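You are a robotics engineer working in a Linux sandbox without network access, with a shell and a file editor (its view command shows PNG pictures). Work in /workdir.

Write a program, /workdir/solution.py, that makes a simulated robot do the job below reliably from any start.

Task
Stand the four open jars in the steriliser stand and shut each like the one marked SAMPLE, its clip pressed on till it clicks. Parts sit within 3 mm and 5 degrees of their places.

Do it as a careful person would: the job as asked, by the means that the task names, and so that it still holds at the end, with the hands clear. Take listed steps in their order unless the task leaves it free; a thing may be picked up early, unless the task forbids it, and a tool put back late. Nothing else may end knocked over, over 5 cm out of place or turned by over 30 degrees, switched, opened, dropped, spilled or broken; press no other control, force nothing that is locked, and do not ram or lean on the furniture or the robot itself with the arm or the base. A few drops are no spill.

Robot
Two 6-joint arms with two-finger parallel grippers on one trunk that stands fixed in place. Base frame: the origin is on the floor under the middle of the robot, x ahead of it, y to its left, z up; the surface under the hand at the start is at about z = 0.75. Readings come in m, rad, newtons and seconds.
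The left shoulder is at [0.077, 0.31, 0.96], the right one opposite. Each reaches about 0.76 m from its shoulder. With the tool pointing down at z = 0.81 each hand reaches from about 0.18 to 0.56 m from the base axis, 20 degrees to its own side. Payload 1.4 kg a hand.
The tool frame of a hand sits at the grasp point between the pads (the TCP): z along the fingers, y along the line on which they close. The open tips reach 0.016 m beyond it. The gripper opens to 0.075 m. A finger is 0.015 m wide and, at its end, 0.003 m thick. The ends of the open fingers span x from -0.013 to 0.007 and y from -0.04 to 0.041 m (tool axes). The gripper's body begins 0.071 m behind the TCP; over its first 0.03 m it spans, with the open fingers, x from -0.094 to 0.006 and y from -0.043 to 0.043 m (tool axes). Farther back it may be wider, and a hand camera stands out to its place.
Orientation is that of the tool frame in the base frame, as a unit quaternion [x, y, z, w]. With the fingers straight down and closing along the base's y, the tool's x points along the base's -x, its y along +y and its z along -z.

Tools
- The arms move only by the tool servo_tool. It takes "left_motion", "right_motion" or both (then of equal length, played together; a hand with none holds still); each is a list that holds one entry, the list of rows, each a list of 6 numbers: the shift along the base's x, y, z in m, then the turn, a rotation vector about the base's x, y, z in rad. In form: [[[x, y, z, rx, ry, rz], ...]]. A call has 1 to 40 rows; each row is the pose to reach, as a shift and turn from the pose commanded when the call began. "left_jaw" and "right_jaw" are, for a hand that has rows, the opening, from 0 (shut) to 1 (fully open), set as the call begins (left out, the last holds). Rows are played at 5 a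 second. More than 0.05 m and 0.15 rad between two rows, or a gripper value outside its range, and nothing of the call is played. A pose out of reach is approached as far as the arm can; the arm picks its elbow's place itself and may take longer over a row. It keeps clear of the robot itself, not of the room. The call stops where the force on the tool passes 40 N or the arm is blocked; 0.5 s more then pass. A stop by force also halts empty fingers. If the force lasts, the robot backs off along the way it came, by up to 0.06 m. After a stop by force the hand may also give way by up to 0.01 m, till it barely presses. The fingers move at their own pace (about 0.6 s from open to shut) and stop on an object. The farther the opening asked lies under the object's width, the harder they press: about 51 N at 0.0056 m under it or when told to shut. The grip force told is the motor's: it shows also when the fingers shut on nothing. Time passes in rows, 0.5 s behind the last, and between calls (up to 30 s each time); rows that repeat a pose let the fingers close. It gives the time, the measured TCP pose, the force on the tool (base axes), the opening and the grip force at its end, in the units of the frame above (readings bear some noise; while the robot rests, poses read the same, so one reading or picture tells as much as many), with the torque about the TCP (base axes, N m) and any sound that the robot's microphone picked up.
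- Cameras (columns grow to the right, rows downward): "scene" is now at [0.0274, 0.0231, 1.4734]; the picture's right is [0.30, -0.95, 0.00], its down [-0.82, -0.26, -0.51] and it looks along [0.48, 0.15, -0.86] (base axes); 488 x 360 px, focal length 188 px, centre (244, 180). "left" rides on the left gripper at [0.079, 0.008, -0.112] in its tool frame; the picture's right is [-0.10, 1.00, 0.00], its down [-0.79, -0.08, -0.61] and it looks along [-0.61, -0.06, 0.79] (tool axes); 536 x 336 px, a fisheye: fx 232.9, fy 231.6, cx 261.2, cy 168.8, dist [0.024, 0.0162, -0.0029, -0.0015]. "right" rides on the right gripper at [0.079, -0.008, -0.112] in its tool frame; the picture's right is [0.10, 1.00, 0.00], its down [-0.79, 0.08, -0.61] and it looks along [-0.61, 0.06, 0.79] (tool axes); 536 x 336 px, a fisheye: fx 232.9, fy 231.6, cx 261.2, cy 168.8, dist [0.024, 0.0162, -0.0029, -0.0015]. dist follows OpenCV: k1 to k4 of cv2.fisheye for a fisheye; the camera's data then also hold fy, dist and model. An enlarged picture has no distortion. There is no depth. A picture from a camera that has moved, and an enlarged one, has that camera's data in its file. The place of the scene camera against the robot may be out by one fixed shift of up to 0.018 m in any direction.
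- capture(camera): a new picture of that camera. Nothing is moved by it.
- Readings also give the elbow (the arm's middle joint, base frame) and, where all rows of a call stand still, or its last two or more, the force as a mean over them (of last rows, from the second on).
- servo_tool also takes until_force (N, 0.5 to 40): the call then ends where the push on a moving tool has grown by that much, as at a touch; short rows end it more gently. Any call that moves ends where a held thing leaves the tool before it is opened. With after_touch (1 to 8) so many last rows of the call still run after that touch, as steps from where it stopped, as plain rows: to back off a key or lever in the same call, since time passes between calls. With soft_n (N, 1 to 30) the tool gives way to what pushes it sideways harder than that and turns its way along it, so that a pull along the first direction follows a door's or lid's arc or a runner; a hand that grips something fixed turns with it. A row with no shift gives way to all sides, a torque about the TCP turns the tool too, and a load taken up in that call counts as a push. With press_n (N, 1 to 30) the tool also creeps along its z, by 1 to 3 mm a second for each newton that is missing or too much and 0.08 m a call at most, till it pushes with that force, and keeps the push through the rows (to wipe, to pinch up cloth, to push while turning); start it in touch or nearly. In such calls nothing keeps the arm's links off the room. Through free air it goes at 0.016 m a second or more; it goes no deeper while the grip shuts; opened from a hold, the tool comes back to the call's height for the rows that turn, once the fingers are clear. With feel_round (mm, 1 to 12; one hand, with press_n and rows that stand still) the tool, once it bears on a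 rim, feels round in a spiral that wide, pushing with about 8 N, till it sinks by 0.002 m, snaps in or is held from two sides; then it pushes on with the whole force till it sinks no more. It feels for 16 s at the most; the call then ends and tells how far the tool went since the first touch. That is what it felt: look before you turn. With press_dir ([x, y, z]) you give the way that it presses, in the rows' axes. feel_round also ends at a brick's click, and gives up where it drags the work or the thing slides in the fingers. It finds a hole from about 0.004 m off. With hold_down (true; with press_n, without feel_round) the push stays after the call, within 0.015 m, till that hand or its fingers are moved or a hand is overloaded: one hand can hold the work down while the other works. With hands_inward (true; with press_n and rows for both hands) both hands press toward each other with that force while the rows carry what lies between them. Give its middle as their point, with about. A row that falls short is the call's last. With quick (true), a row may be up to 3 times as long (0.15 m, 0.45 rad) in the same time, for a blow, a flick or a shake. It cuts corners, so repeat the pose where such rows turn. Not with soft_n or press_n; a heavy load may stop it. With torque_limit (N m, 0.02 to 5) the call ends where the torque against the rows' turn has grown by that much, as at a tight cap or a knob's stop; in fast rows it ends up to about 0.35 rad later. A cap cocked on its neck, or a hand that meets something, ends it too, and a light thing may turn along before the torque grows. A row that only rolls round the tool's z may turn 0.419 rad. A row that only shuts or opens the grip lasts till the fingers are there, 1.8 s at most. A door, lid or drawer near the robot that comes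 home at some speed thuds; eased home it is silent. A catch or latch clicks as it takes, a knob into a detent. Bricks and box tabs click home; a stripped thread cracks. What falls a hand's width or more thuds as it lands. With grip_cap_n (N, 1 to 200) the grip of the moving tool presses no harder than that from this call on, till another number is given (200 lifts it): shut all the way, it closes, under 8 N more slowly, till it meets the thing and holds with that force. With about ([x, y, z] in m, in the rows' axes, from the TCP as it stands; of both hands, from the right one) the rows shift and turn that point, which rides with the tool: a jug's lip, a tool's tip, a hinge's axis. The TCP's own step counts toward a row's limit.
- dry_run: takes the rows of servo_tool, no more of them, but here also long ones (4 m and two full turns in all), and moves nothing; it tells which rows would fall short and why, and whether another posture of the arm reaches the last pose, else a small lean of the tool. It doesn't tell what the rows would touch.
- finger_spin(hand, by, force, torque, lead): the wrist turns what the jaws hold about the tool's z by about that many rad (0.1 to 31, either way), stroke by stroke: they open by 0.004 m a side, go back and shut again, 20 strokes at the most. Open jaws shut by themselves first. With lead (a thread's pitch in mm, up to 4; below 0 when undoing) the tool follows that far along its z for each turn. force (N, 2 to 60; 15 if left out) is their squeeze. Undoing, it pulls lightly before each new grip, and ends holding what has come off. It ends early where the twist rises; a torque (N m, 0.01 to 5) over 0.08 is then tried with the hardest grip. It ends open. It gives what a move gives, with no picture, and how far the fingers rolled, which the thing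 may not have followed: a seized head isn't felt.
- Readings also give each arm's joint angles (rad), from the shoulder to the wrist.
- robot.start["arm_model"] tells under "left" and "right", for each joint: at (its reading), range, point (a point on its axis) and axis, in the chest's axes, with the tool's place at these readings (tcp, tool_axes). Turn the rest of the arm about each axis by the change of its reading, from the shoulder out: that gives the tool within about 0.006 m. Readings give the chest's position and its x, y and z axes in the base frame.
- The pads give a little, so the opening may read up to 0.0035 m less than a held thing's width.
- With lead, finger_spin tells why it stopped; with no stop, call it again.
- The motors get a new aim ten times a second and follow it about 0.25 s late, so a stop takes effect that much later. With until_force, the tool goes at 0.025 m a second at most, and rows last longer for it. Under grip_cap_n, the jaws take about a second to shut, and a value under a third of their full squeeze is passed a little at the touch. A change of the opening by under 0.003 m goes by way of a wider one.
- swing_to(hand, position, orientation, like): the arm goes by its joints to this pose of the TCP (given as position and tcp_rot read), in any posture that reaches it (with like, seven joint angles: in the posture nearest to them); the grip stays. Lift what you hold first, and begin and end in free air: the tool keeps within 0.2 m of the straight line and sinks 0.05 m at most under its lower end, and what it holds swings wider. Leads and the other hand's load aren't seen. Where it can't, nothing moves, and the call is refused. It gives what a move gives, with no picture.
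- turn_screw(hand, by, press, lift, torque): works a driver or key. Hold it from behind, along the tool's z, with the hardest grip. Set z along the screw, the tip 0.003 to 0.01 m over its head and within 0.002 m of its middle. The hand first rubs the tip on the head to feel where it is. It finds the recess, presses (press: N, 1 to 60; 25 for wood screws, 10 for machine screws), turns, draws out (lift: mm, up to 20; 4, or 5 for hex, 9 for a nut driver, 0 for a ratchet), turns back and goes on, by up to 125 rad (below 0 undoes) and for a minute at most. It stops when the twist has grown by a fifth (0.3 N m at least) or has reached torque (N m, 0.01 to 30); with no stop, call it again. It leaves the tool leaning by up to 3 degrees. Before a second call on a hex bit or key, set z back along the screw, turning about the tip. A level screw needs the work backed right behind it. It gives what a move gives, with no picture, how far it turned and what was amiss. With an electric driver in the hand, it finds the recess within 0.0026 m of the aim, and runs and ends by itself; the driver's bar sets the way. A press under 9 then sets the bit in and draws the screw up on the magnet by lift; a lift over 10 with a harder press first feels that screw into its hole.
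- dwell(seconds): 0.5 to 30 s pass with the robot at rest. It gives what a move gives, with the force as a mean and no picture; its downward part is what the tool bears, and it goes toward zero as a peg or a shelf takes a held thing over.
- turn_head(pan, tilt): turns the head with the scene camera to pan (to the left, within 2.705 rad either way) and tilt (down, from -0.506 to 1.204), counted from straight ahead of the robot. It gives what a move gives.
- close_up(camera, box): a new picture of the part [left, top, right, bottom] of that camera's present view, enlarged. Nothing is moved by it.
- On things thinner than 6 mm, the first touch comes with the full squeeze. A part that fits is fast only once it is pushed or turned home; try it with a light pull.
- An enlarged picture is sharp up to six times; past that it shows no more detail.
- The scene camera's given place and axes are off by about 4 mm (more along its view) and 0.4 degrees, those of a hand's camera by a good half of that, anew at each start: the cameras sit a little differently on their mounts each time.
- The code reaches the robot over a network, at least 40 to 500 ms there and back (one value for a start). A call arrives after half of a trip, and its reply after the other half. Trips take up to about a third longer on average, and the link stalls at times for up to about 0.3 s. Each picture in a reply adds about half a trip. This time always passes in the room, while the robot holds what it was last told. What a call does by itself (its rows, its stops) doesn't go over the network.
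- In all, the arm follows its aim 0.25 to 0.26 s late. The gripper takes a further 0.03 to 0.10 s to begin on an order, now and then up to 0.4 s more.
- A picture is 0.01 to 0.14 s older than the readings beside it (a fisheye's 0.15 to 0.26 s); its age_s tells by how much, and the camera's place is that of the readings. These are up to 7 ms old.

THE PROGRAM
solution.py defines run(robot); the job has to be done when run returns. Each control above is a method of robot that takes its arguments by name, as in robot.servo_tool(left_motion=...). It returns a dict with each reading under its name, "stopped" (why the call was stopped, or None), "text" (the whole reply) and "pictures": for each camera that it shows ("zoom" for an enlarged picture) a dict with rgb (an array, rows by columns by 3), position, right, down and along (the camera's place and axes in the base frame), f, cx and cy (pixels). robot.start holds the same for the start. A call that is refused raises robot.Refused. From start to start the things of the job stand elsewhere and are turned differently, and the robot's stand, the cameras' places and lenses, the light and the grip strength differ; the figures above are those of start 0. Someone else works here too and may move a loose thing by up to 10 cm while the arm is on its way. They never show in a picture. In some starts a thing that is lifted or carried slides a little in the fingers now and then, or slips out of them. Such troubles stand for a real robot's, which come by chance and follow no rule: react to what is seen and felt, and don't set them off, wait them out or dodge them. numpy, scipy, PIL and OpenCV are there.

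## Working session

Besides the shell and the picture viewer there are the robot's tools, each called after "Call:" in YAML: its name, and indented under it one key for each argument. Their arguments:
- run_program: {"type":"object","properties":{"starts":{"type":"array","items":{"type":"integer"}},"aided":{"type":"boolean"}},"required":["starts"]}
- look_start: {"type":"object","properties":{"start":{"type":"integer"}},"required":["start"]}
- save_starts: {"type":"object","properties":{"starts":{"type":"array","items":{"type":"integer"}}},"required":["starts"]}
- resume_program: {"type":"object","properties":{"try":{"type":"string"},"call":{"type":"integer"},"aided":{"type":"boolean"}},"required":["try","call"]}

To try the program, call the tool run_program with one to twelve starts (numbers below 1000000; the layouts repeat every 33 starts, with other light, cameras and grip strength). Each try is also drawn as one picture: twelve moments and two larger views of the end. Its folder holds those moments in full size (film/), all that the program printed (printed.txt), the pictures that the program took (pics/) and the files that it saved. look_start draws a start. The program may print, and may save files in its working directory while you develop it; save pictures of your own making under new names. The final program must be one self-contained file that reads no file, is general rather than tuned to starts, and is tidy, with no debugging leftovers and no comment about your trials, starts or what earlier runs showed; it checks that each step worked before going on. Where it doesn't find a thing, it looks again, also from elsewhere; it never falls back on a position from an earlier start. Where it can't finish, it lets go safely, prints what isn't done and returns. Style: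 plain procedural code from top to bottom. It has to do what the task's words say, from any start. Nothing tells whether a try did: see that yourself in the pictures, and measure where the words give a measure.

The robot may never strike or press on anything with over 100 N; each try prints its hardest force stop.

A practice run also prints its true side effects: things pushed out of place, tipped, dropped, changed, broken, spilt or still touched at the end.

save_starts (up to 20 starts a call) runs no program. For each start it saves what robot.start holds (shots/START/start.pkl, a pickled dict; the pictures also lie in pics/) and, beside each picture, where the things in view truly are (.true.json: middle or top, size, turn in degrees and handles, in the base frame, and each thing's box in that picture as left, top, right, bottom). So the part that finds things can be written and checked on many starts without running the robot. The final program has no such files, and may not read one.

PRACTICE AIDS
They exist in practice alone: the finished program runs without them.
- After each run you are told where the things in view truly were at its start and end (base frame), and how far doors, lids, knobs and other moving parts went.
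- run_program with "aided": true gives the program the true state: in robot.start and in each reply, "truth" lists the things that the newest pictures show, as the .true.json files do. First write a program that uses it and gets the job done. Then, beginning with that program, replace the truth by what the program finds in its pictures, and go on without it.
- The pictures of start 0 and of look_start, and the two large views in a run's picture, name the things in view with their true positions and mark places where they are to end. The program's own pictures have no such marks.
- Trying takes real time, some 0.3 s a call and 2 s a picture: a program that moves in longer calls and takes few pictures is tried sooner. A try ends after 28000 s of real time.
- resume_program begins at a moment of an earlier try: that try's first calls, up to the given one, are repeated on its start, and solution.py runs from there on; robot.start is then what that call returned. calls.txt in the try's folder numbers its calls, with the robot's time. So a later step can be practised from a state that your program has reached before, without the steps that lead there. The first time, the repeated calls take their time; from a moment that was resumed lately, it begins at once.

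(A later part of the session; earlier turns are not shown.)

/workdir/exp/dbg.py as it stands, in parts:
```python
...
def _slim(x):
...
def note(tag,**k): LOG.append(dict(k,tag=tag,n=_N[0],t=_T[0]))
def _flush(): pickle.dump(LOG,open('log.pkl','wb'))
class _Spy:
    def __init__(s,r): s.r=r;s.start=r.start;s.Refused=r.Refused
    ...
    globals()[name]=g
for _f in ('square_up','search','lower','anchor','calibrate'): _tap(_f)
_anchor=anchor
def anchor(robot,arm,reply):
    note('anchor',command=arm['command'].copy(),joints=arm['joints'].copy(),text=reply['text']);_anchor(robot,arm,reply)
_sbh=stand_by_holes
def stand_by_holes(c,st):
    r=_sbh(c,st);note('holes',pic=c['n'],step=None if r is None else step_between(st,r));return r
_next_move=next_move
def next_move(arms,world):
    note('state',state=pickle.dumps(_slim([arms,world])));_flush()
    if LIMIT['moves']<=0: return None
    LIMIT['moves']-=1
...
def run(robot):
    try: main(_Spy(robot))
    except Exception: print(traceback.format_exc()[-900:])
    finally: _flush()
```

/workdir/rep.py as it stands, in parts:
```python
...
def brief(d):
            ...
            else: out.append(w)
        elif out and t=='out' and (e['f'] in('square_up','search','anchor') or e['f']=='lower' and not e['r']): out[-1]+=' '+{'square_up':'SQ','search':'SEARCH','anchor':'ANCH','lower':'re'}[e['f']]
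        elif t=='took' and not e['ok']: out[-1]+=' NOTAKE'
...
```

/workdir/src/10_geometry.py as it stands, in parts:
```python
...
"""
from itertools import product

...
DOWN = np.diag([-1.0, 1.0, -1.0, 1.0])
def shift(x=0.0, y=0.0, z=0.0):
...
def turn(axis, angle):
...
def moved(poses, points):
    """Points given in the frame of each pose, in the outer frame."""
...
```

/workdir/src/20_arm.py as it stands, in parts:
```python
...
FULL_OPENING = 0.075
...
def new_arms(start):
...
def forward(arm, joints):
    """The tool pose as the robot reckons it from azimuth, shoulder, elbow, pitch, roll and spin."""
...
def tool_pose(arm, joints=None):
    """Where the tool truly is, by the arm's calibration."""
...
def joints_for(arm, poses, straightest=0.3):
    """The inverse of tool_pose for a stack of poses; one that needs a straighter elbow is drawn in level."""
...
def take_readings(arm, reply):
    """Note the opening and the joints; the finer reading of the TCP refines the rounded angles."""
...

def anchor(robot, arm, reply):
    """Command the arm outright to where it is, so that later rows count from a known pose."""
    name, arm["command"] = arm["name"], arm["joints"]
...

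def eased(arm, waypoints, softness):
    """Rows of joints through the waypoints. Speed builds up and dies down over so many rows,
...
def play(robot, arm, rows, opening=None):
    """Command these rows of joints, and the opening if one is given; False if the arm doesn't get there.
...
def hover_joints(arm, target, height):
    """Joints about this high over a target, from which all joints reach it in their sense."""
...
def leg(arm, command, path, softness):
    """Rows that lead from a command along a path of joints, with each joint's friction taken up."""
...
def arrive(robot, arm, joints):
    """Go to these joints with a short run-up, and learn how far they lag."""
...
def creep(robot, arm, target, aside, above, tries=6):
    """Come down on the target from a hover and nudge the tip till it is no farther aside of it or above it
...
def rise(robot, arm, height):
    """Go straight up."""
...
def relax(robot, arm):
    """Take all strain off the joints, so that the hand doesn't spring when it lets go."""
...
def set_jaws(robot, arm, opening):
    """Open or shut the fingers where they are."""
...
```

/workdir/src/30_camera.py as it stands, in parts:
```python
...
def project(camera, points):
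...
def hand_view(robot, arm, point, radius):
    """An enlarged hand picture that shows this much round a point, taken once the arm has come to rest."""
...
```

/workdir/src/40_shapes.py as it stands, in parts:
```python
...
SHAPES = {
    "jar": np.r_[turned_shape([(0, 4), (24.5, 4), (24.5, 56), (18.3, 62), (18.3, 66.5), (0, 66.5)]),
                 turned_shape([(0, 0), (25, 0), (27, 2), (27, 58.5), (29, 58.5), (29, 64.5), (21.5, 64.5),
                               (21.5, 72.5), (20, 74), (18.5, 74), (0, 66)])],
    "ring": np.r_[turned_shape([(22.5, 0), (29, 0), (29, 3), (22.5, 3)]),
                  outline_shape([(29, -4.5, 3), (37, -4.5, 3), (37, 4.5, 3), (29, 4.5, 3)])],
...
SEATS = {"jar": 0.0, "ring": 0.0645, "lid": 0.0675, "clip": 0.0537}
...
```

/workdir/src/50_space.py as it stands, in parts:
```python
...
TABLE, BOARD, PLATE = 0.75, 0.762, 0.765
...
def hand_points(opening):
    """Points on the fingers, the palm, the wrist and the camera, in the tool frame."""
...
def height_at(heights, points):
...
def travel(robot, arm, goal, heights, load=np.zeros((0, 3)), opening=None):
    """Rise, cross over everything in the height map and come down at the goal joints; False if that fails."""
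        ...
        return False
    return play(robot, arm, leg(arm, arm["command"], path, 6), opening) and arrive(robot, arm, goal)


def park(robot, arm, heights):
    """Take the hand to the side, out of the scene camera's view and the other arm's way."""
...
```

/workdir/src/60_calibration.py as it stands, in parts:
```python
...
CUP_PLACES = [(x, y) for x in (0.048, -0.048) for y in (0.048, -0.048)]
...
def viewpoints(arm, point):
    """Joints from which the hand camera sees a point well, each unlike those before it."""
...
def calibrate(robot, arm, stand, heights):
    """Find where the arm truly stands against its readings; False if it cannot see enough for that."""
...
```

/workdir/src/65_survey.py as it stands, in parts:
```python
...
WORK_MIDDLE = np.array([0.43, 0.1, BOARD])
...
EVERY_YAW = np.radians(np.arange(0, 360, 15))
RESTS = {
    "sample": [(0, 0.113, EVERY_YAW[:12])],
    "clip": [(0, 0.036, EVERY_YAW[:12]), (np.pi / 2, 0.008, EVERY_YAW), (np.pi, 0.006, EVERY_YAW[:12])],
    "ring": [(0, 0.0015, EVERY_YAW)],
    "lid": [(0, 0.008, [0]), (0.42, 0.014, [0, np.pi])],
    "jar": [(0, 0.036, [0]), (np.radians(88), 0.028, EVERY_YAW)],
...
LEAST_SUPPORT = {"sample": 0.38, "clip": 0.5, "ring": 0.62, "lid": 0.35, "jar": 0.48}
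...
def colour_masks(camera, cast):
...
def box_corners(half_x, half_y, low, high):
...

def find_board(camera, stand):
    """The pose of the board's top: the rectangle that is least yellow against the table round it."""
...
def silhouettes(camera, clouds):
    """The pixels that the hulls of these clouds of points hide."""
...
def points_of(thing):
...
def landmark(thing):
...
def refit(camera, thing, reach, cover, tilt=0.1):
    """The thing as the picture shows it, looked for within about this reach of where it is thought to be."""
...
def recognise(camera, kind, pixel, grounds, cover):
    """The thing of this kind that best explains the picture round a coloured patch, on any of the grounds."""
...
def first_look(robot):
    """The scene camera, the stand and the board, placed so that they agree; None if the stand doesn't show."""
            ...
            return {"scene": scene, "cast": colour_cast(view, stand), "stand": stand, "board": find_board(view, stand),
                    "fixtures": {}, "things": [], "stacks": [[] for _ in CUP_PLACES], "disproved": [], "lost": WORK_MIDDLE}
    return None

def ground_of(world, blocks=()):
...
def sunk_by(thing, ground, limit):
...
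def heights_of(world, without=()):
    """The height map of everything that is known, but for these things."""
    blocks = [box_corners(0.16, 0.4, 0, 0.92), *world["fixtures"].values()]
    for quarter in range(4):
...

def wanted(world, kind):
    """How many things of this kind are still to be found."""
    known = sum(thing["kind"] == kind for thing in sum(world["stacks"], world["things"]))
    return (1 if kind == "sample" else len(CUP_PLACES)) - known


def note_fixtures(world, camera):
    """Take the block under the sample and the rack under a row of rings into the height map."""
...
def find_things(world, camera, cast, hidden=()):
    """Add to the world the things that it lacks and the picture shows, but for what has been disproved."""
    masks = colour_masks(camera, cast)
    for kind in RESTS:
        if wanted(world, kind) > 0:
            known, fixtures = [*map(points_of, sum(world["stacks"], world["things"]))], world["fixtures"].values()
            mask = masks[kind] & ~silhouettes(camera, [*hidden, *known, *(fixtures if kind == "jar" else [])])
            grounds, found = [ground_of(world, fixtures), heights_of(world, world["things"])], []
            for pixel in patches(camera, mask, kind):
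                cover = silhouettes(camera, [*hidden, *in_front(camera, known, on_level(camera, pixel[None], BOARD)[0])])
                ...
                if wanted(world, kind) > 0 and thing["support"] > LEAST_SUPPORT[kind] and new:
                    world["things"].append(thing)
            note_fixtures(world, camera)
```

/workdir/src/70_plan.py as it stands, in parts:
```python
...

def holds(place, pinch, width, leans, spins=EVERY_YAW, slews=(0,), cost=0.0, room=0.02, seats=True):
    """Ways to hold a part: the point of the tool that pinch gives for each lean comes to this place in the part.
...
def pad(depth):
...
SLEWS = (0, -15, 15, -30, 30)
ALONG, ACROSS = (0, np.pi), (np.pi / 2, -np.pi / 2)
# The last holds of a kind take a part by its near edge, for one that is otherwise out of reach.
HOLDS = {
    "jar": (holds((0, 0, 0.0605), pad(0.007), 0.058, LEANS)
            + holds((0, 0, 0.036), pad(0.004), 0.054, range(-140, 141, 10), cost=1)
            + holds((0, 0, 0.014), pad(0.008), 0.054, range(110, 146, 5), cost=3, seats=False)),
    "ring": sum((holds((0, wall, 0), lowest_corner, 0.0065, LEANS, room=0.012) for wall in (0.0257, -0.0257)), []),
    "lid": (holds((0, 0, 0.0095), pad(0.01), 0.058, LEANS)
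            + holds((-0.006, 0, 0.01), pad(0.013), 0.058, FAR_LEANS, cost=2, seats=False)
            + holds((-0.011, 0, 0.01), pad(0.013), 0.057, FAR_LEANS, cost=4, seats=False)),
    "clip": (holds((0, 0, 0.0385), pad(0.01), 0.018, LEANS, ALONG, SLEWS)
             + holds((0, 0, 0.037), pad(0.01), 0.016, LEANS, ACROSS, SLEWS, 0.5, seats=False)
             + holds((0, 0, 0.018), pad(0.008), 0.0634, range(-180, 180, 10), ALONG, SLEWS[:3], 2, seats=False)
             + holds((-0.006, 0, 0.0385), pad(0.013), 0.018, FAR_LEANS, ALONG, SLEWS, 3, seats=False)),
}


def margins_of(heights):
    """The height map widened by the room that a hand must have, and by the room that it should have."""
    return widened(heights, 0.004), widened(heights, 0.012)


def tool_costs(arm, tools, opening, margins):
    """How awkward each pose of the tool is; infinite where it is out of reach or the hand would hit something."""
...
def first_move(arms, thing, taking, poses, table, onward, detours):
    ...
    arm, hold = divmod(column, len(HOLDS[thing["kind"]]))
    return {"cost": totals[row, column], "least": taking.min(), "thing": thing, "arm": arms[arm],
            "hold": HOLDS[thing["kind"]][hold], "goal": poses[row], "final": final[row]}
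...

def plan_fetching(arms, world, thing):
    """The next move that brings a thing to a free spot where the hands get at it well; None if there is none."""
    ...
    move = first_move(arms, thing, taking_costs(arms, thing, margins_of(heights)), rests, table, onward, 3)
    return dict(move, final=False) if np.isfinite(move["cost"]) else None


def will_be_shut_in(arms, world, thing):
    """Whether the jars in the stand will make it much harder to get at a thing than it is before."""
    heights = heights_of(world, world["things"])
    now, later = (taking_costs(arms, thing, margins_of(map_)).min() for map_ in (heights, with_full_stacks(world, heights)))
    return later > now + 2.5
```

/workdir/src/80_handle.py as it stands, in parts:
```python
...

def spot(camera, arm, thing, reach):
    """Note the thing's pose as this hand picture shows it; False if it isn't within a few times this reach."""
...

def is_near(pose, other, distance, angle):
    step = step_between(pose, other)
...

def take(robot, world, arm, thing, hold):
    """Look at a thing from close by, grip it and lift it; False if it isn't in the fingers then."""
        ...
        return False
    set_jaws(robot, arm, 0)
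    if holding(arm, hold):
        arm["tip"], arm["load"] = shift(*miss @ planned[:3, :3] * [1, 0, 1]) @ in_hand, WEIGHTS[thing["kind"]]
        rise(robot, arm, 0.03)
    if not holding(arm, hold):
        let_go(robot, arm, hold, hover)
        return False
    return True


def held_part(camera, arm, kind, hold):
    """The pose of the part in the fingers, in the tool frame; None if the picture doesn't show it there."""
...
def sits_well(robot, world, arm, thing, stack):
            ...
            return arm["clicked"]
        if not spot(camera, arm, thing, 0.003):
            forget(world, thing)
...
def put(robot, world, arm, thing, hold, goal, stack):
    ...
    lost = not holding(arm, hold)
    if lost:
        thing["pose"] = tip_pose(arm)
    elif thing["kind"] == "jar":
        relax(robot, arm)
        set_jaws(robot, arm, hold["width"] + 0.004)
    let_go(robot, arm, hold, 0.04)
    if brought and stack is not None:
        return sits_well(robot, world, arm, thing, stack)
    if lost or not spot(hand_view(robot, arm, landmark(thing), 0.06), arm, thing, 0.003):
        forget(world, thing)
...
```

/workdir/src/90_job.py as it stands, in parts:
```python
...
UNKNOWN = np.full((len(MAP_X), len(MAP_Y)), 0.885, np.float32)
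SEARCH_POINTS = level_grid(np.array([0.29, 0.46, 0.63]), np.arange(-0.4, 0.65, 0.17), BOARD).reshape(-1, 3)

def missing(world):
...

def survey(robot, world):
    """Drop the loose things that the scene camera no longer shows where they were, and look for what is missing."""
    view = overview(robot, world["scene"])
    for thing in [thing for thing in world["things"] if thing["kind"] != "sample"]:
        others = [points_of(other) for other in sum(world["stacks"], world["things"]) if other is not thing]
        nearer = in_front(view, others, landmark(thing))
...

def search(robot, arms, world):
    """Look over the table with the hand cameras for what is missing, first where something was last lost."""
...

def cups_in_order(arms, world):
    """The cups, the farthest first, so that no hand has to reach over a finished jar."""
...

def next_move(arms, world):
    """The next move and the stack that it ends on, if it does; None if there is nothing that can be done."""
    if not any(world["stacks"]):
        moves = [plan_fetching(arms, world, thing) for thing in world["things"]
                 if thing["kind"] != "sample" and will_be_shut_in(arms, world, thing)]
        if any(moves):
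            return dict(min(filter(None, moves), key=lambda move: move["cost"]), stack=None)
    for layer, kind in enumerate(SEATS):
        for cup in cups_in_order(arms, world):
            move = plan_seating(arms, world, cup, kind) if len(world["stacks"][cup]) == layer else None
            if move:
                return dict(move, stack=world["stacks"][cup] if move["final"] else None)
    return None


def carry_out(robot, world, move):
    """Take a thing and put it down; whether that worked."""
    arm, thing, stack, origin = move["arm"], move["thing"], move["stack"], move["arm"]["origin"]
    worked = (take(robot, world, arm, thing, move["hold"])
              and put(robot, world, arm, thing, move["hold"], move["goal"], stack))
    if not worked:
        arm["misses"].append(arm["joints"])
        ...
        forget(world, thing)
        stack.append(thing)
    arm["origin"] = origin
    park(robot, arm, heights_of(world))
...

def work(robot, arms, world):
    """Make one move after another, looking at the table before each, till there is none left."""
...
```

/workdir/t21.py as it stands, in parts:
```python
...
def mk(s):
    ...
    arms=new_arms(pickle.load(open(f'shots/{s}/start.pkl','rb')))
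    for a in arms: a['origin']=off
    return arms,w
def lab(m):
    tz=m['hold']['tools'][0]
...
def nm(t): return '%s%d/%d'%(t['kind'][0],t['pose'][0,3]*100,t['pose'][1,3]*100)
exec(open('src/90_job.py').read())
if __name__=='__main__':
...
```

```bash
cd /workdir; cp -r src /tmp/src_bak1; python3 - <<'E'
def edit(p,*pairs):
    s=open(p).read()
    for a,b in pairs:
        if isinstance(a,tuple):
            i=s.index(a[0]);j=s.index(a[1],i) if a[1] else len(s);s=s[:i]+b+s[j:]
        else:
            assert s.count(a)==1,(p,a,s.count(a));s=s.replace(a,b)
    open(p,'w').write(s)
edit('src/20_arm.py',(('def anchor','def eased'),'''def anchor(robot, arm, joints):
    """Command the arm outright to these joints nearby, so that later rows count from a known pose."""
    pose, side = forward(arm, joints), arm["side"]
    angles = np.insert(joints * [-side, 1, 1, 1, side, side] + [0, 0, 0, 0, np.pi / 2, 0], 2, 0)
    arm["command"] = joints
    with suppress(robot.Refused):
        take_readings(arm, robot.swing_to(hand=arm["name"], position=pose[:3, 3].tolist(), like=angles.tolist(),
                                          orientation=Rotation.from_matrix(pose[:3, :3]).as_quat().tolist()))


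'''),('anchor(robot, arm, reply)\n            return','anchor(robot, arm, arm["joints"])\n            return'))
edit('src/10_geometry.py',('from itertools','from contextlib import suppress\nfrom itertools'))
edit('src/50_space.py',('''    return play(robot, arm, leg(arm, arm["command"], path, 6), opening) and arrive(robot, arm, goal)
''','''    if not play(robot, arm, leg(arm, arm["command"], path, 6), opening):
        return False
    anchor(robot, arm, arm["command"])
    return arrive(robot, arm, goal)
'''))
edit('src/65_survey.py',('box_corners(0.16, 0.4, 0, 0.92), ','ROBOT_SLAB, '),
('''def find_board''','''ROBOT_SLAB = box_corners(0.17, 0.46, 0, 0.866)


def find_board'''),
(('def wanted','def note_fixtures'),'''def wanted(world, kind):
    """How many things of this kind are still to be found; one that the fingers missed twice doesn't count."""
    known = sum(thing["kind"] == kind and thing["missed"] < 2 for thing in sum(world["stacks"], world["things"]))
    return max((1 if kind == "sample" else len(CUP_PLACES)) - known, 0)


'''),
('''                    world["things"].append(thing)
''','''                    world["things"].append(dict(thing, missed=0, doubtful=thing["support"] < LEAST_SUPPORT[kind] + 0.1))
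'''),
('''    masks = colour_masks(camera, cast)
    for kind in RESTS:
        if wanted''','''    masks = colour_masks(camera, cast)
    for kind in RESTS:
        if wanted'''),
('''            grounds, found = [ground_of(world, fixtures), heights_of(world, world["things"])], []
''','''            grounds, found = grounds_of(world), []
'''),
('''def wanted(world''','''def grounds_of(world):
    """The height maps of what a loose thing may lie on: without the cups and their stacks, and with them."""
    return ground_of(world, world["fixtures"].values()), heights_of(world, world["things"])


def wanted(world'''))
edit('src/70_plan.py',(('def holds','def pad'),'''def holds(place, pinch, width, leans, spins=EVERY_YAW, slews=(0,), cost=0.0, room=0.02, seats=False, twist=0.0):
    """Ways to hold a part: the point of the tool that pinch gives for each lean comes to this place in the part.
    Each has the tool's pose in the part's frame for all the spins that come to the same.
    A light part may be taken askew by one of the slews; the fingers turn it square as they shut.
    Only holds in which the camera measures the part well serve to seat it; the others serve to fetch it."""
    return [{"pinch": shift(*pinch(lean)), "width": width, "cost": cost, "opening": min(width + room, FULL_OPENING),
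             "spins": spins, "slews": np.radians(slews), "seats": seats,
             "tools": np.array([turn("z", spin) @ shift(*place) @ turn("y", -lean) @ turn("z", twist) @ DOWN
                                @ np.linalg.inv(shift(*pinch(lean))) for spin in spins])}
            for lean in np.radians(leans)]


'''),(('ALONG, ACROSS','def margins_of'),'''ALONG, ACROSS = (0, np.pi), (np.pi / 2, -np.pi / 2)
# The dearest holds take a far part by its near edge, or twist the hand so that its camera clears the table.
HOLDS = {
    "jar": (holds((0, 0, 0.0605), pad(0.007), 0.058, LEANS, seats=True)
            + holds((0, 0, 0.036), pad(0.004), 0.054, range(-140, 141, 10), cost=1, seats=True)
            + holds((0, 0, 0.014), pad(0.008), 0.054, range(110, 146, 5), cost=3)),
    "ring": [hold for wall in (0.0257, -0.0257)
             for hold in holds((0, wall, 0), lowest_corner, 0.0065, LEANS, room=0.012, seats=True)],
    "lid": (holds((0, 0, 0.0095), pad(0.01), 0.058, LEANS, seats=True)
            + holds((-0.006, 0, 0.01), pad(0.013), 0.058, FAR_LEANS, cost=2)),
    "clip": (holds((0, 0, 0.0385), pad(0.01), 0.018, LEANS, ALONG, SLEWS, seats=True)
             + holds((0, 0, 0.037), pad(0.01), 0.016, LEANS, ACROSS, SLEWS, 0.5)
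             + holds((0, 0, 0.018), pad(0.008), 0.0634, range(-180, 180, 10), ALONG, SLEWS[:3], 2)
             + holds((-0.006, 0, 0.0385), pad(0.013), 0.018, FAR_LEANS, ALONG, SLEWS, 3)
             + [hold for twist in ACROSS
                for hold in holds((0, 0, 0.035), pad(0.009), 0.019, FAR_LEANS, ALONG, SLEWS, 4, 0.036, twist=twist)]),
}
# A lid that no hold reaches is drawn nearer with the shut fingertips on its top.
DRAWING = [hold for twist in ACROSS
           for hold in holds((-0.01, 0, 0.015), pad(0.016), 0.0, range(20, 56, 5), room=0.0, twist=twist)]


'''),
('''    return {"cost": totals[row, column], "least"''','''    return {"cost": totals[row, column] + 3 * thing["missed"], "least"'''),
('''def will_be_shut_in''','''def plan_drawing(arms, world, lid):
    """The move that slides a lid over level ground to where a hold reaches it; None if there is none."""
    heights = heights_of(world, [lid])
    margins, rim = margins_of(heights), points_of(lid)[::5]
    ways = [turn("z", yaw)[:3, 0] * length for yaw in EVERY_YAW for length in (0.015, 0.022, 0.03, 0.045, 0.06, 0.08)]
    ways = [way for way in ways
            if height_at(heights, rim + np.linspace(0, way, 5)[:, None]).max() < lid["pose"][2, 3] + 0.006]
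    if not ways:
        return None
    slides = np.array([shift(*way) for way in ways])
    onward = cost_table(arms, "lid", slides @ lid["pose"], margins).min(axis=1) + 10 * np.linalg.norm(ways, axis=1)
    moves = []
    for arm, hold in product(arms, DRAWING):
        cost, tool, _ = best_grip(arm, hold, lid["pose"], margins)
        costs = cost + tool_costs(arm, slides @ tool, 0.0, margins) + 2 * onward
        moves.append({"cost": costs.min(), "thing": lid, "arm": arm, "hold": hold,
                      "goal": slides[np.argmin(costs)] @ lid["pose"], "final": False})
    return min((move for move in moves if np.isfinite(move["cost"])), key=lambda move: move["cost"], default=None)


def will_be_shut_in'''),
('''    return dict(move, final=False) if np.isfinite(move["cost"]) else None
''','''    if np.isfinite(move["cost"]):
        return dict(move, final=False)
    return plan_drawing(arms, world, thing) if thing["kind"] == "lid" else None
'''),
('''    """Whether the jars in the stand will make it much harder to get at a thing than it is before."""''','''    """Whether a thing will be out of reach once the stand is full, or much harder to get at than before."""'''),
('return later > now + 2.5','return later >= now + 2.5'))
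s=open('src/70_plan.py').read()
i=s.index('def plan_drawing');j=s.index('def will_be_shut_in');blk=s[i:j];s=s[:i]+s[j:];k=s.index('def plan_fetching');s=s[:k]+blk+s[k:];open('src/70_plan.py','w').write(s)

edit('src/80_handle.py',(('def spot','def is_near'),'''def spot(camera, world, arm, thing, reach):
    """Note the thing's pose as this hand picture shows it; False if it isn't within a few times this reach."""
    kind, cover = thing["kind"], silhouettes(camera, finger_clouds(arm))
    seen = refit(camera, thing, reach, cover)
    others = [refit(camera, thing, 2 * reach, cover, 0.2)]
    if seen["support"] < LEAST_CLOSE_SUPPORT[kind] + 0.15:
        others.append(recognise(camera, kind, project(camera, landmark(thing)), grounds_of(world), cover))
    for other in others:
        seen = other if other["support"] > seen["support"] + 0.04 else seen
    if seen["support"] > LEAST_CLOSE_SUPPORT[kind]:
        thing.update(pose=seen["pose"], support=0.0, doubtful=False)
    return seen["support"] > LEAST_CLOSE_SUPPORT[kind]


def confirm(robot, world, arm, thing, reach):
    """Look at a thing with the hand camera from where that is, and forget the thing if it isn't there."""
    if spot(hand_view(robot, arm, landmark(thing), 0.06), world, arm, thing, reach):
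        return True
    forget(world, thing)
    return False


'''),
(('def take','def held_part'),'''def reach_for(robot, world, arm, thing, hold):
    """Look at a thing from close by and bring the fingers into this hold on it.
    Gives the thing's pose in the tool frame then; None if they don't get there."""
    margins, thin = margins_of(heights_of(world, [thing])), thing["kind"] == "ring"
    for attempt in range(5):
        cost, planned, in_hand = best_grip(arm, hold, thing["pose"], margins)
        hover = max(0.035, points_of(thing)[:, 2].max() - moved(planned, hand_points(0))[:, 2].min() + 0.018)
        if not (np.isfinite(cost)
                and travel(robot, arm, hover_joints(arm, planned, hover), heights_of(world), opening=hold["opening"])):
            return None
        before = thing["pose"]
        if not confirm(robot, world, arm, thing, 0.005):
            world["disproved"].append(thing)
            return None
        trim = shift(z=sunk_by(thing, grounds_of(world)[0], 0.008))
        thing["pose"], arm["origin"] = trim @ thing["pose"], arm["origin"] + trim[:3, 3]
        tool = thing["pose"] @ np.linalg.inv(before) @ planned
        if is_near(trim @ planned, tool, 0.005, 0.07 + 0.03 * attempt):
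            miss = creep(robot, arm, shift(z=0.004 * thin) @ tool, 0.0015, 0.002)
            if thin and is_within(miss, 0.003, 0.004):
                miss = creep(robot, arm, shift(z=-0.002) @ tool, 0.005, 0.0015, tries=2) + [0, 0, 0.002]
            if is_within(miss, 0.0035, 0.003 + 0.001 * attempt):
                return shift(*miss @ tool[:3, :3] * [1, 0, 1]) @ in_hand
            rise(robot, arm, hover)
    return None


def take(robot, world, arm, thing, hold):
    """Grip a thing and lift it; False if it isn't in the fingers then."""
    in_hand = reach_for(robot, world, arm, thing, hold)
    if in_hand is None:
        return False
    set_jaws(robot, arm, 0)
    if holding(arm, hold):
        arm["tip"], arm["load"] = in_hand, WEIGHTS[thing["kind"]]
        rise(robot, arm, 0.03)
    if not holding(arm, hold):
        thing["missed"] += 1
        let_go(robot, arm, hold, 0.04)
        return False
    return True


def draw_near(robot, world, arm, lid, hold, goal):
    """Press the fingertips on a lid and slide it to its goal; whether it has come nearer to that."""
    if reach_for(robot, world, arm, lid, hold) is None:
        return False
    way = (goal - lid["pose"])[:3, 3] * [1, 1, 0]
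    path = joints_for(arm, np.array([shift(*step) for step in np.linspace(0, way, 4)]) @ tool_pose(arm))
    start, arm["load"] = tool_pose(arm), -4.0
    play(robot, arm, leg(arm, arm["command"], path, 12))
    relax(robot, arm)
    lid["pose"] = shift(*(tool_pose(arm) - start)[:2, 3] / 2) @ lid["pose"]
    rise(robot, arm, 0.045)
    return confirm(robot, world, arm, lid, 0.008) and is_near(lid["pose"], goal, np.linalg.norm(way) / 2, np.inf)


'''),
('''        if not spot(camera, arm, thing, 0.003):''','''        if not spot(camera, world, arm, thing, 0.003):'''),
(('''    if lost or not spot(''',None),'''    if lost:
        forget(world, thing)
    return not lost and confirm(robot, world, arm, thing, 0.003) and brought


'''))
edit('src/90_job.py',(('def search','def cups_in_order'),'''def look_toward(robot, arms, point):
    """Bring the nearer hand high over the table to where its camera sees a point; that arm, or None."""
    other, arm = sorted(arms, key=lambda arm: -np.linalg.norm(point - arm["base"]))
    for joints in viewpoints(arm, point)[:1]:
        park(robot, other, UNKNOWN)
        travel(robot, arm, joints, UNKNOWN, opening=FULL_OPENING)
        return arm
    return None


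def inspect(robot, arms, world, things):
    """Look at these things with the hand cameras, and drop those that aren't there."""
    for thing in things:
        arm, thing["doubtful"] = look_toward(robot, arms, landmark(thing)), False
        if arm and not confirm(robot, world, arm, thing, 0.005):
            world["disproved"].append(thing)


def search(robot, arms, world):
    """Look over the table with the hand cameras for what is missing, first where something was last lost."""
    for point in sorted([np.r_[world["lost"][:2], BOARD], *SEARCH_POINTS],
                        key=lambda point: np.linalg.norm(point[:2] - world["lost"][:2])):
        arm = look_toward(robot, arms, point) if missing(world) else None
        if arm:
            find_things(world, hand_view(robot, arm, point, 0.14), arm["cast"], finger_clouds(arm))


def take_stock(robot, arms, world, thorough):
    """Bring the world up to date; the hand cameras help with what is doubtful or newly missing, or with all."""
    if thorough:
        world["disproved"], world["unfound"] = [], 0
    for _ in range(3):
        survey(robot, world)
        doubtful = [thing for thing in loose_parts(world) if thorough or thing["doubtful"]]
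        inspect(robot, arms, world, doubtful)
        searching, thorough = missing(world) > world["unfound"], False
        if searching:
            search(robot, arms, world)
        world["unfound"] = missing(world)
        for arm in arms:
            park(robot, arm, UNKNOWN)
        if not searching:
            break


'''),
('''def survey(''','''def loose_parts(world):
    return [thing for thing in world["things"] if thing["kind"] != "sample"]


def survey('''),
('''[thing for thing in world["things"] if thing["kind"] != "sample"]:
        others''','''loose_parts(world):
        others'''),
(('def next_move','def carry_out'),'''def next_move(arms, world):
    """The next move and the stack that it ends on, if it does; None if there is nothing that can be done.
    What the jars would shut in is fetched before they go into the stand."""
    fetches = (plan_fetching(arms, world, thing) for thing in loose_parts(world) if will_be_shut_in(arms, world, thing))
    seatings = ((plan_seating(arms, world, cup, kind), world["stacks"][cup]) for layer, kind in enumerate(SEATS)
                for cup in cups_in_order(arms, world) if len(world["stacks"][cup]) == layer)
    if any(world["stacks"]):
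        for move, stack in seatings:
            if move:
                return dict(move, stack=stack if move["final"] else None)
    move = min(filter(None, fetches), key=lambda move: move["cost"], default=None)
    if move:
        return dict(move, stack=None)
    for move, stack in seatings:
        if move:
            return dict(move, stack=stack if move["final"] else None)
    return None


'''),
('''    worked = (take(robot, world, arm, thing, move["hold"])
              and put(robot, world, arm, thing, move["hold"], move["goal"], stack))
''','''    if move["hold"]["width"] == 0:
        worked = draw_near(robot, world, arm, thing, move["hold"], move["goal"])
    else:
        worked = (take(robot, world, arm, thing, move["hold"])
                  and put(robot, world, arm, thing, move["hold"], move["goal"], stack))
'''),
('''        stack.append(thing)
''','''        stack.append(dict(thing, missed=0))
'''),
(('def work',None),'''def undone(world):
    """The parts that aren't in their places yet."""
    return [f"the {kind} at cup {cup + 1}" for cup, stack in enumerate(world["stacks"]) for kind in list(SEATS)[len(stack):]]


def work(robot, arms, world):
    """Make one move after another, looking at the table before each, till there is none left."""
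    stuck = False
    for _ in range(MOST_MOVES):
        take_stock(robot, arms, world, thorough=stuck)
        move = next_move(arms, world)
        if move:
            carry_out(robot, world, move)
        if not undone(world) or stuck and not move:
            break
        stuck = not move


def run(robot):
    arms = new_arms(robot.start)
    for arm in arms:
        park(robot, arm, UNKNOWN)
    world = first_look(robot)
    if world is None:
        print("Nothing is done: the steriliser stand is not to be seen.")
        return
    for arm in arms:
        calibrated = calibrate(robot, arm, world["stand"], UNKNOWN)
        park(robot, arm, UNKNOWN)
        if not calibrated:
            print(f"Nothing is done: the {arm['name']} hand's camera doesn't show the stand and the fingers.")
            return
    work(robot, arms, world)
    if undone(world):
        print("Not in place:", ", ".join(undone(world)))
'''),
('SEARCH_POINTS = ','MOST_MOVES = 50\nSEARCH_POINTS = '))
edit('src/65_survey.py',('''"disproved": [], "lost": WORK_MIDDLE}''','''"disproved": [],
                    "lost": WORK_MIDDLE, "unfound": 0}'''))
edit('src/80_handle.py',('''    set_jaws(robot, arm, 0)
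    if holding(arm, hold):
        arm["tip"], arm["load"] = in_hand, WEIGHTS[thing["kind"]]
        rise(robot, arm, 0.03)
    if not holding(arm, hold):
        thing["missed"] += 1
        let_go(robot, arm, hold, 0.04)
        return False
    return True''','''    set_jaws(robot, arm, 0)
    if holding(arm, hold):
        arm["tip"], arm["load"] = in_hand, WEIGHTS[thing["kind"]]
        rise(robot, arm, 0.03)
    gripped = holding(arm, hold)
    thing["missed"] = 0 if gripped else thing["missed"] + 1
    if not gripped:
        let_go(robot, arm, hold, 0.04)
    return gripped'''))
edit('src/90_job.py',('stack.append(dict(thing, missed=0))','stack.append(thing)'))
edit('exp/dbg.py',(('_anchor=anchor','_sbh='),'''_anchor=anchor
def anchor(robot,arm,joints):
    j=arm['joints'].copy();by=traceback.extract_stack()[-2].name;_anchor(robot,arm,joints)
    note('anchor',by=by,command=joints.copy(),joints=j,after=arm['joints'].copy())
    if by=='play': note('out',f='anchor',r=None)
'''),("('square_up','search','lower','anchor','calibrate')","('square_up','search','lower','draw_near','calibrate')"),
("    finally: _flush()","    finally:\n        if KEEP: note('state',state=pickle.dumps(_slim(KEEP)))\n        _flush()"),
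("    note('state',state=pickle.dumps(_slim([arms,world])));_flush()","    note('state',state=pickle.dumps(_slim([arms,world])));_flush();KEEP[:]=arms,world"),
("LOG=[];","LOG=[];KEEP=[];"),
("    if LIMIT['moves']<=0: return None","    if LIMIT['moves']<=0: raise _Done()"),
("class _Spy:","class _Done(Exception): pass\nclass _Spy:"),
("    except Exception: print","    except _Done: pass\n    except Exception: print"))
edit('t21.py',("    for a in arms: a['origin']=off\n","    for a in arms: a['origin']=off\n    for t in w['things']: t['missed']=0\n"))
edit('rep.py',("'anchor':'ANCH','lower':'re'}","'anchor':'ANCH','lower':'re','draw_near':'DRAW'}"),("('square_up','search','anchor')","('square_up','search','anchor','draw_near')"))
E
python3 t21.py 1 11 12 32 > /tmp/p1.txt 2>&1 & python3 t21.py 14 23 26 4 > /tmp/p2.txt 2>&1; wait; cat /tmp/p1.txt /tmp/p2.txt
```

```text
1 19 j70/6:L54(5)>j37/-8 l70/-2:R48f2(13)>l36/24 c48/-13:L35(6) c71/-22:R46f0.5(10)>c37/0   24s
11 20 j68/13:L125f3(19)>j42/0 j42/0:R56(8) c38/-19:R0(5)>c45/-6 c58/0:R30f0.5(6)>c35/0 c69/0:R60f0.5(14)>c35/0   36s
12 16 c72/14:L54(8)>c41/-1 c74/4:L58f4(16)>c51/-7 j73/30:L50(6)  FAIL c57/-2,l74/-15 22s
32 18 l25/16:L0(2)>l34/-5 c54/0:R42(6) c55/-9:R35f0.5(6)>c34/-2   30s
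14 19 l69/2:L35f0(18)>l67/6 l67/6:L40(7)>l36/20 c70/-3:R54f0.5(12)>c35/0   18s
23 18 j59/22:L110(12)>j27/31 c55/-26:R130f2(15)>c32/23 c32/23:L58(6)   37s
26 17 c70/5:L56f3(15)>c48/40   11s
4 18 c61/5:L30(3)>c31/-8 c65/-17:R-130f2(21)>c31/-33 c31/-33:R58(6)   23s
```

```bash
cd /workdir; python3 - <<'E'
from t21 import *
arms,w=mk(12)
print([(nm(t)) for t in w['things']],mm(w['board'][:3,3]))
lid=[t for t in w['things'] if nm(t)=='l74/-15'][0];heights=heights_of(w,[lid]);m=margins_of(heights)
print([round(best_grip(arms[1],h,lid['pose'],m)[0],1) for h in DRAWING])
for dy in (-.03,0,.03,.06,.09,.12):
    P=np.array([shift(dx,dy)@lid['pose'] for dx in (0,-.005,-.01,-.02)]);print(dy,cost_table(arms,'lid',P,m).min(1).round(1),[round(float(height_at(heights,moved(p,SHAPES['lid'][:,:3])).max()),3) for p in P])
E
```

```text
['s63/-21', 'c57/-2', 'c72/14', 'c74/4', 'c40/-18', 'r58/53', 'r50/52', 'r43/52', 'r65/53', 'l39/24', 'l40/-11', 'l38/14', 'l74/-15', 'j73/30', 'j46/33', 'j47/43', 'j55/31'] (538.0 164.0 762.0)
[np.float64(inf), np.float64(inf), np.float64(inf), np.float64(inf), np.float64(inf), np.float64(inf), np.float64(inf), np.float64(inf), np.float64(inf), np.float64(inf), np.float64(inf), np.float64(inf), np.float64(inf), np.float64(inf), np.float64(inf), np.float64(inf)]
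-0.03 [inf inf inf inf] [0.75, 0.75, 0.75, 0.762]
0 [inf inf inf inf] [0.75, 0.75, 0.75, 0.762]
0.03 [inf inf 6.8 5.3] [0.75, 0.75, 0.75, 0.762]
0.06 [inf inf inf  7.] [0.75, 0.75, 0.75, 0.762]
0.09 [inf inf inf inf] [0.75, 0.75, 0.75, 0.762]
0.12 [inf inf inf inf] [0.75, 0.75, 0.75, 0.762]
```

```bash
cd /workdir && ls && wc -l src/*.py && cat build.sh && cat exp/dbg.py
```

```text
build.sh
data.py
dev.py
exp
k0.py
lst.py
mkresume.py
mont.py
ortho.py
ov.py
pics
plan.py
rep.py
runs
shots
solution.py
src
start0
t1.py
t10.py
t11.py
t12.py
t13.py
t14.py
t15.py
t16.py
t17.py
t18.py
t19.py
t2.py
t20.py
t21.py
t22.py
t23.py
t24.py
t25.py
t26.py
t27.py
t28.py
t29.py
t2b.py
t3.py
t30.py
t31.py
t32.py
t33.py
t34.py
t35.py
t36.py
t37.py
t38.py
t39.py
t4.py
t40.py
t41.py
t4b.py
t5.py
t6.py
   63 src/10_geometry.py
  233 src/20_arm.py
   56 src/30_camera.py
  165 src/40_shapes.py
   73 src/50_space.py
  161 src/60_calibration.py
  268 src/65_survey.py
  214 src/70_plan.py
  287 src/80_handle.py
  152 src/90_job.py
 1672 total
#!/bin/bash
# ./build.sh [extra parts]: solution.py = src/* + extras
cd /workdir; cat src/*.py "$@" > solution.py


# ======== development harness
import pickle,copy,traceback,time as _time,base64,zlib
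LOG=[];KEEP=[];_N=[0];_T=[0.0];LIMIT={'moves':30}
def _slim(x):
    if isinstance(x,dict):
        if 'rgb' in x: return {k:(np.zeros(v.shape[:2]+(0,),np.uint8) if k=='rgb' else _slim(v)) for k,v in x.items() if k!='log'}
        return {k:_slim(v) for k,v in x.items() if k!='both'}
    if isinstance(x,list): return [_slim(v) for v in x]
    return copy.deepcopy(x)
def note(tag,**k): LOG.append(dict(k,tag=tag,n=_N[0],t=_T[0]))
def _flush(): pickle.dump(LOG,open('log.pkl','wb'))
class _Done(Exception): pass
class _Spy:
    def __init__(s,r): s.r=r;s.start=r.start;s.Refused=r.Refused
    def __getattr__(s,name):
        def f(**k):
            _N[0]+=1;rep=getattr(s.r,name)(**k)
            if 'time_s' in rep: _T[0]=rep['time_s']
            if name=='close_up' and rep.get('truth'): note('truth',truth=rep['truth'])
            if name not in('close_up','capture'):
                txt=rep['text'];snd=[l for l in txt.split('\n') if any(w in l.lower() for w in('sound','click','thud','heard','crack'))]
                note('call',name=name,stopped=rep['stopped'],snd=snd,text=txt if rep['stopped'] or snd else None,r={q:rep[q] for q in rep if 'force' in q or 'width' in q})
            return rep
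        return f
_close_up=close_up
def close_up(*a):
    c=_close_up(*a);c['n']=_N[0];c['name']=a[1]
    if a[1]!='scene': note('pic',cam={k:v for k,v in c.items() if k!='rgb'},png=cv2.imencode('.jpg',c['rgb'][...,::-1],[cv2.IMWRITE_JPEG_QUALITY,98,cv2.IMWRITE_JPEG_SAMPLING_FACTOR,cv2.IMWRITE_JPEG_SAMPLING_FACTOR_444])[1])
    return c
_overview=overview
def overview(*a):
    c=_overview(*a);note('view',cam={k:v for k,v in c.items() if k!='rgb'},png=cv2.imencode('.jpg',c['rgb'][...,::-1].astype(np.uint8),[cv2.IMWRITE_JPEG_QUALITY,97,cv2.IMWRITE_JPEG_SAMPLING_FACTOR,cv2.IMWRITE_JPEG_SAMPLING_FACTOR_444])[1]);return c
_fit_shape=fit_shape
def fit_shape(camera,shape,guess,frame,spread,cover=None):
    pose,s=_fit_shape(camera,shape,guess,frame,spread,cover)
    if camera.get('name','scene')!='scene':
        kind=[k for k in SHAPES if SHAPES[k] is shape]
        note('fit',pic=camera['n'],campose=camera['pose'],kind=kind[0] if kind else None,shape=None if kind else shape.astype(np.float32),guess=guess,frame=frame,spread=spread,pose=pose,support=s,by=traceback.extract_stack()[-2].name,cover=None if cover is None else zlib.compress(np.packbits(cover).tobytes()))
    return pose,s
_play=play
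def play(robot,arm,rows,opening=None):
    r=_play(robot,arm,rows,opening)
    note('play',arm=arm['name'],by=traceback.extract_stack()[-2].name,rows=len(rows),tip=tip_pose(arm),joints=arm['joints'].copy(),lag=arm['command']-arm['joints'],opening=arm['opening'],load=arm['load']);return r
_creep=creep
def creep(robot,arm,target,*a,**k):
    note('creep',target=target,tol=a,start=step_between(tip_pose(arm),target));m=_creep(robot,arm,target,*a,**k);note('crept',miss=step_between(tip_pose(arm),target));return m
_take=take
def take(*a):
    r=_take(*a);note('took',ok=r,opening=a[2]['opening']);return r
_put=put
def put(*a):
    r=_put(*a);note('put',ok=r,pose=a[3]['pose'],off=min([(np.linalg.inv(a[1]['stand'])@a[3]['pose'])[:3,3]-[*c,SEATS[a[3]['kind']]] for c in CUP_PLACES],key=np.linalg.norm));return r
def _tap(name):
    f=globals()[name]
    def g(*a,**k):
        note('in',f=name);r=f(*a,**k);note('out',f=name,r=r);return r
    globals()[name]=g
for _f in ('square_up','search','lower','draw_near','calibrate'): _tap(_f)
_anchor=anchor
def anchor(robot,arm,joints):
    j=arm['joints'].copy();by=traceback.extract_stack()[-2].name;_anchor(robot,arm,joints)
    note('anchor',by=by,command=joints.copy(),joints=j,after=arm['joints'].copy())
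    if by=='play': note('out',f='anchor',r=None)
_sbh=stand_by_holes
def stand_by_holes(c,st):
    r=_sbh(c,st);note('holes',pic=c['n'],step=None if r is None else step_between(st,r));return r
_next_move=next_move
def next_move(arms,world):
    note('state',state=pickle.dumps(_slim([arms,world])));_flush();KEEP[:]=arms,world
    if LIMIT['moves']<=0: raise _Done()
    LIMIT['moves']-=1
    t=_time.process_time();m=_next_move(arms,world)
    if m: note('move',kind=m['thing']['kind'],arm=m['arm']['name'],pose=m['thing']['pose'].copy(),goal=m['goal'],final=m['stack'] is not None,cost=m['cost'],hold=m['hold']['tools'][0],cpu=_time.process_time()-t)
    return m
_run=run
def main(robot): _run(robot)
def run(robot):
    try: main(_Spy(robot))
    except _Done: pass
    except Exception: print(traceback.format_exc()[-900:])
    finally:
        if KEEP: note('state',state=pickle.dumps(_slim(KEEP)))
        _flush()
```

```bash
cd /workdir && cat src/90_job.py
```

```text
# ---------------------------------------------------------------- the job

# The heights to keep over while it isn't known where everything is.
UNKNOWN = np.full((len(MAP_X), len(MAP_Y)), 0.885, np.float32)
MOST_MOVES = 50
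SEARCH_POINTS = level_grid(np.array([0.29, 0.46, 0.63]), np.arange(-0.4, 0.65, 0.17), BOARD).reshape(-1, 3)


def missing(world):
    return sum(wanted(world, kind) for kind in RESTS)


def loose_parts(world):
    return [thing for thing in world["things"] if thing["kind"] != "sample"]


def survey(robot, world):
    """Drop the loose things that the scene camera no longer shows where they were, and look for what is missing."""
    view = overview(robot, world["scene"])
    for thing in loose_parts(world):
        others = [points_of(other) for other in sum(world["stacks"], world["things"]) if other is not thing]
        nearer = in_front(view, others, landmark(thing))
        support = refit(view, thing, 0.002, silhouettes(view, nearer), tilt=0.03)["support"]
        if support < 0.7 * thing["support"]:
            forget(world, thing)
        thing["support"] = support
    find_things(world, view, world["cast"])


def look_toward(robot, arms, point):
    """Bring the nearer hand high over the table to where its camera sees a point; that arm, or None."""
    other, arm = sorted(arms, key=lambda arm: -np.linalg.norm(point - arm["base"]))
    for joints in viewpoints(arm, point)[:1]:
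        park(robot, other, UNKNOWN)
        travel(robot, arm, joints, UNKNOWN, opening=FULL_OPENING)
        return arm
    return None


def inspect(robot, arms, world, things):
    """Look at these things with the hand cameras, and drop those that aren't there."""
    for thing in things:
        arm, thing["doubtful"] = look_toward(robot, arms, landmark(thing)), False
        if arm and not confirm(robot, world, arm, thing, 0.005):
            world["disproved"].append(thing)


def search(robot, arms, world):
    """Look over the table with the hand cameras for what is missing, first where something was last lost."""
    for point in sorted([np.r_[world["lost"][:2], BOARD], *SEARCH_POINTS],
                        key=lambda point: np.linalg.norm(point[:2] - world["lost"][:2])):
        arm = look_toward(robot, arms, point) if missing(world) else None
        if arm:
            find_things(world, hand_view(robot, arm, point, 0.14), arm["cast"], finger_clouds(arm))


def take_stock(robot, arms, world, thorough):
    """Bring the world up to date; the hand cameras help with what is doubtful or newly missing, or with all."""
    if thorough:
        world["disproved"], world["unfound"] = [], 0
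    for _ in range(3):
        survey(robot, world)
        doubtful = [thing for thing in loose_parts(world) if thorough or thing["doubtful"]]
        inspect(robot, arms, world, doubtful)
        searching, thorough = missing(world) > world["unfound"], False
        if searching:
            search(robot, arms, world)
        world["unfound"] = missing(world)
        for arm in arms:
            park(robot, arm, UNKNOWN)
        if not searching:
            break


def cups_in_order(arms, world):
    """The cups, the farthest first, so that no hand has to reach over a finished jar."""
    places = moved(world["stand"], np.c_[CUP_PLACES, np.zeros(len(CUP_PLACES))])
    return np.argsort([-min(np.linalg.norm(place[:2] - arm["base"][:2]) for arm in arms) for place in places])


def next_move(arms, world):
    """The next move and the stack that it ends on, if it does; None if there is nothing that can be done.
    What the jars would shut in is fetched before they go into the stand."""
    fetches = (plan_fetching(arms, world, thing) for thing in loose_parts(world) if will_be_shut_in(arms, world, thing))
    seatings = ((plan_seating(arms, world, cup, kind), world["stacks"][cup]) for layer, kind in enumerate(SEATS)
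                for cup in cups_in_order(arms, world) if len(world["stacks"][cup]) == layer)
    if any(world["stacks"]):
        for move, stack in seatings:
            if move:
                return dict(move, stack=stack if move["final"] else None)
    move = min(filter(None, fetches), key=lambda move: move["cost"], default=None)
    if move:
        return dict(move, stack=None)
    for move, stack in seatings:
        if move:
            return dict(move, stack=stack if move["final"] else None)
    return None


def carry_out(robot, world, move):
    """Take a thing and put it down; whether that worked."""
    arm, thing, stack, origin = move["arm"], move["thing"], move["stack"], move["arm"]["origin"]
    if move["hold"]["width"] == 0:
        worked = draw_near(robot, world, arm, thing, move["hold"], move["goal"])
    else:
        worked = (take(robot, world, arm, thing, move["hold"])
                  and put(robot, world, arm, thing, move["hold"], move["goal"], stack))
    if not worked:
        arm["misses"].append(arm["joints"])
    elif stack is not None:
        forget(world, thing)
        stack.append(thing)
    arm["origin"] = origin
    park(robot, arm, heights_of(world))
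    return worked


def undone(world):
    """The parts that aren't in their places yet."""
    return [f"the {kind} at cup {cup + 1}" for cup, stack in enumerate(world["stacks"]) for kind in list(SEATS)[len(stack):]]


def work(robot, arms, world):
    """Make one move after another, looking at the table before each, till there is none left."""
    stuck = False
    for _ in range(MOST_MOVES):
        take_stock(robot, arms, world, thorough=stuck)
        move = next_move(arms, world)
        if move:
            carry_out(robot, world, move)
        if not undone(world) or stuck and not move:
            break
        stuck = not move


def run(robot):
    arms = new_arms(robot.start)
    for arm in arms:
        park(robot, arm, UNKNOWN)
    world = first_look(robot)
    if world is None:
        print("Nothing is done: the steriliser stand is not to be seen.")
        return
    for arm in arms:
        calibrated = calibrate(robot, arm, world["stand"], UNKNOWN)
        park(robot, arm, UNKNOWN)
        if not calibrated:
            print(f"Nothing is done: the {arm['name']} hand's camera doesn't show the stand and the fingers.")
            return
    work(robot, arms, world)
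    if undone(world):
        print("Not in place:", ", ".join(undone(world)))
```

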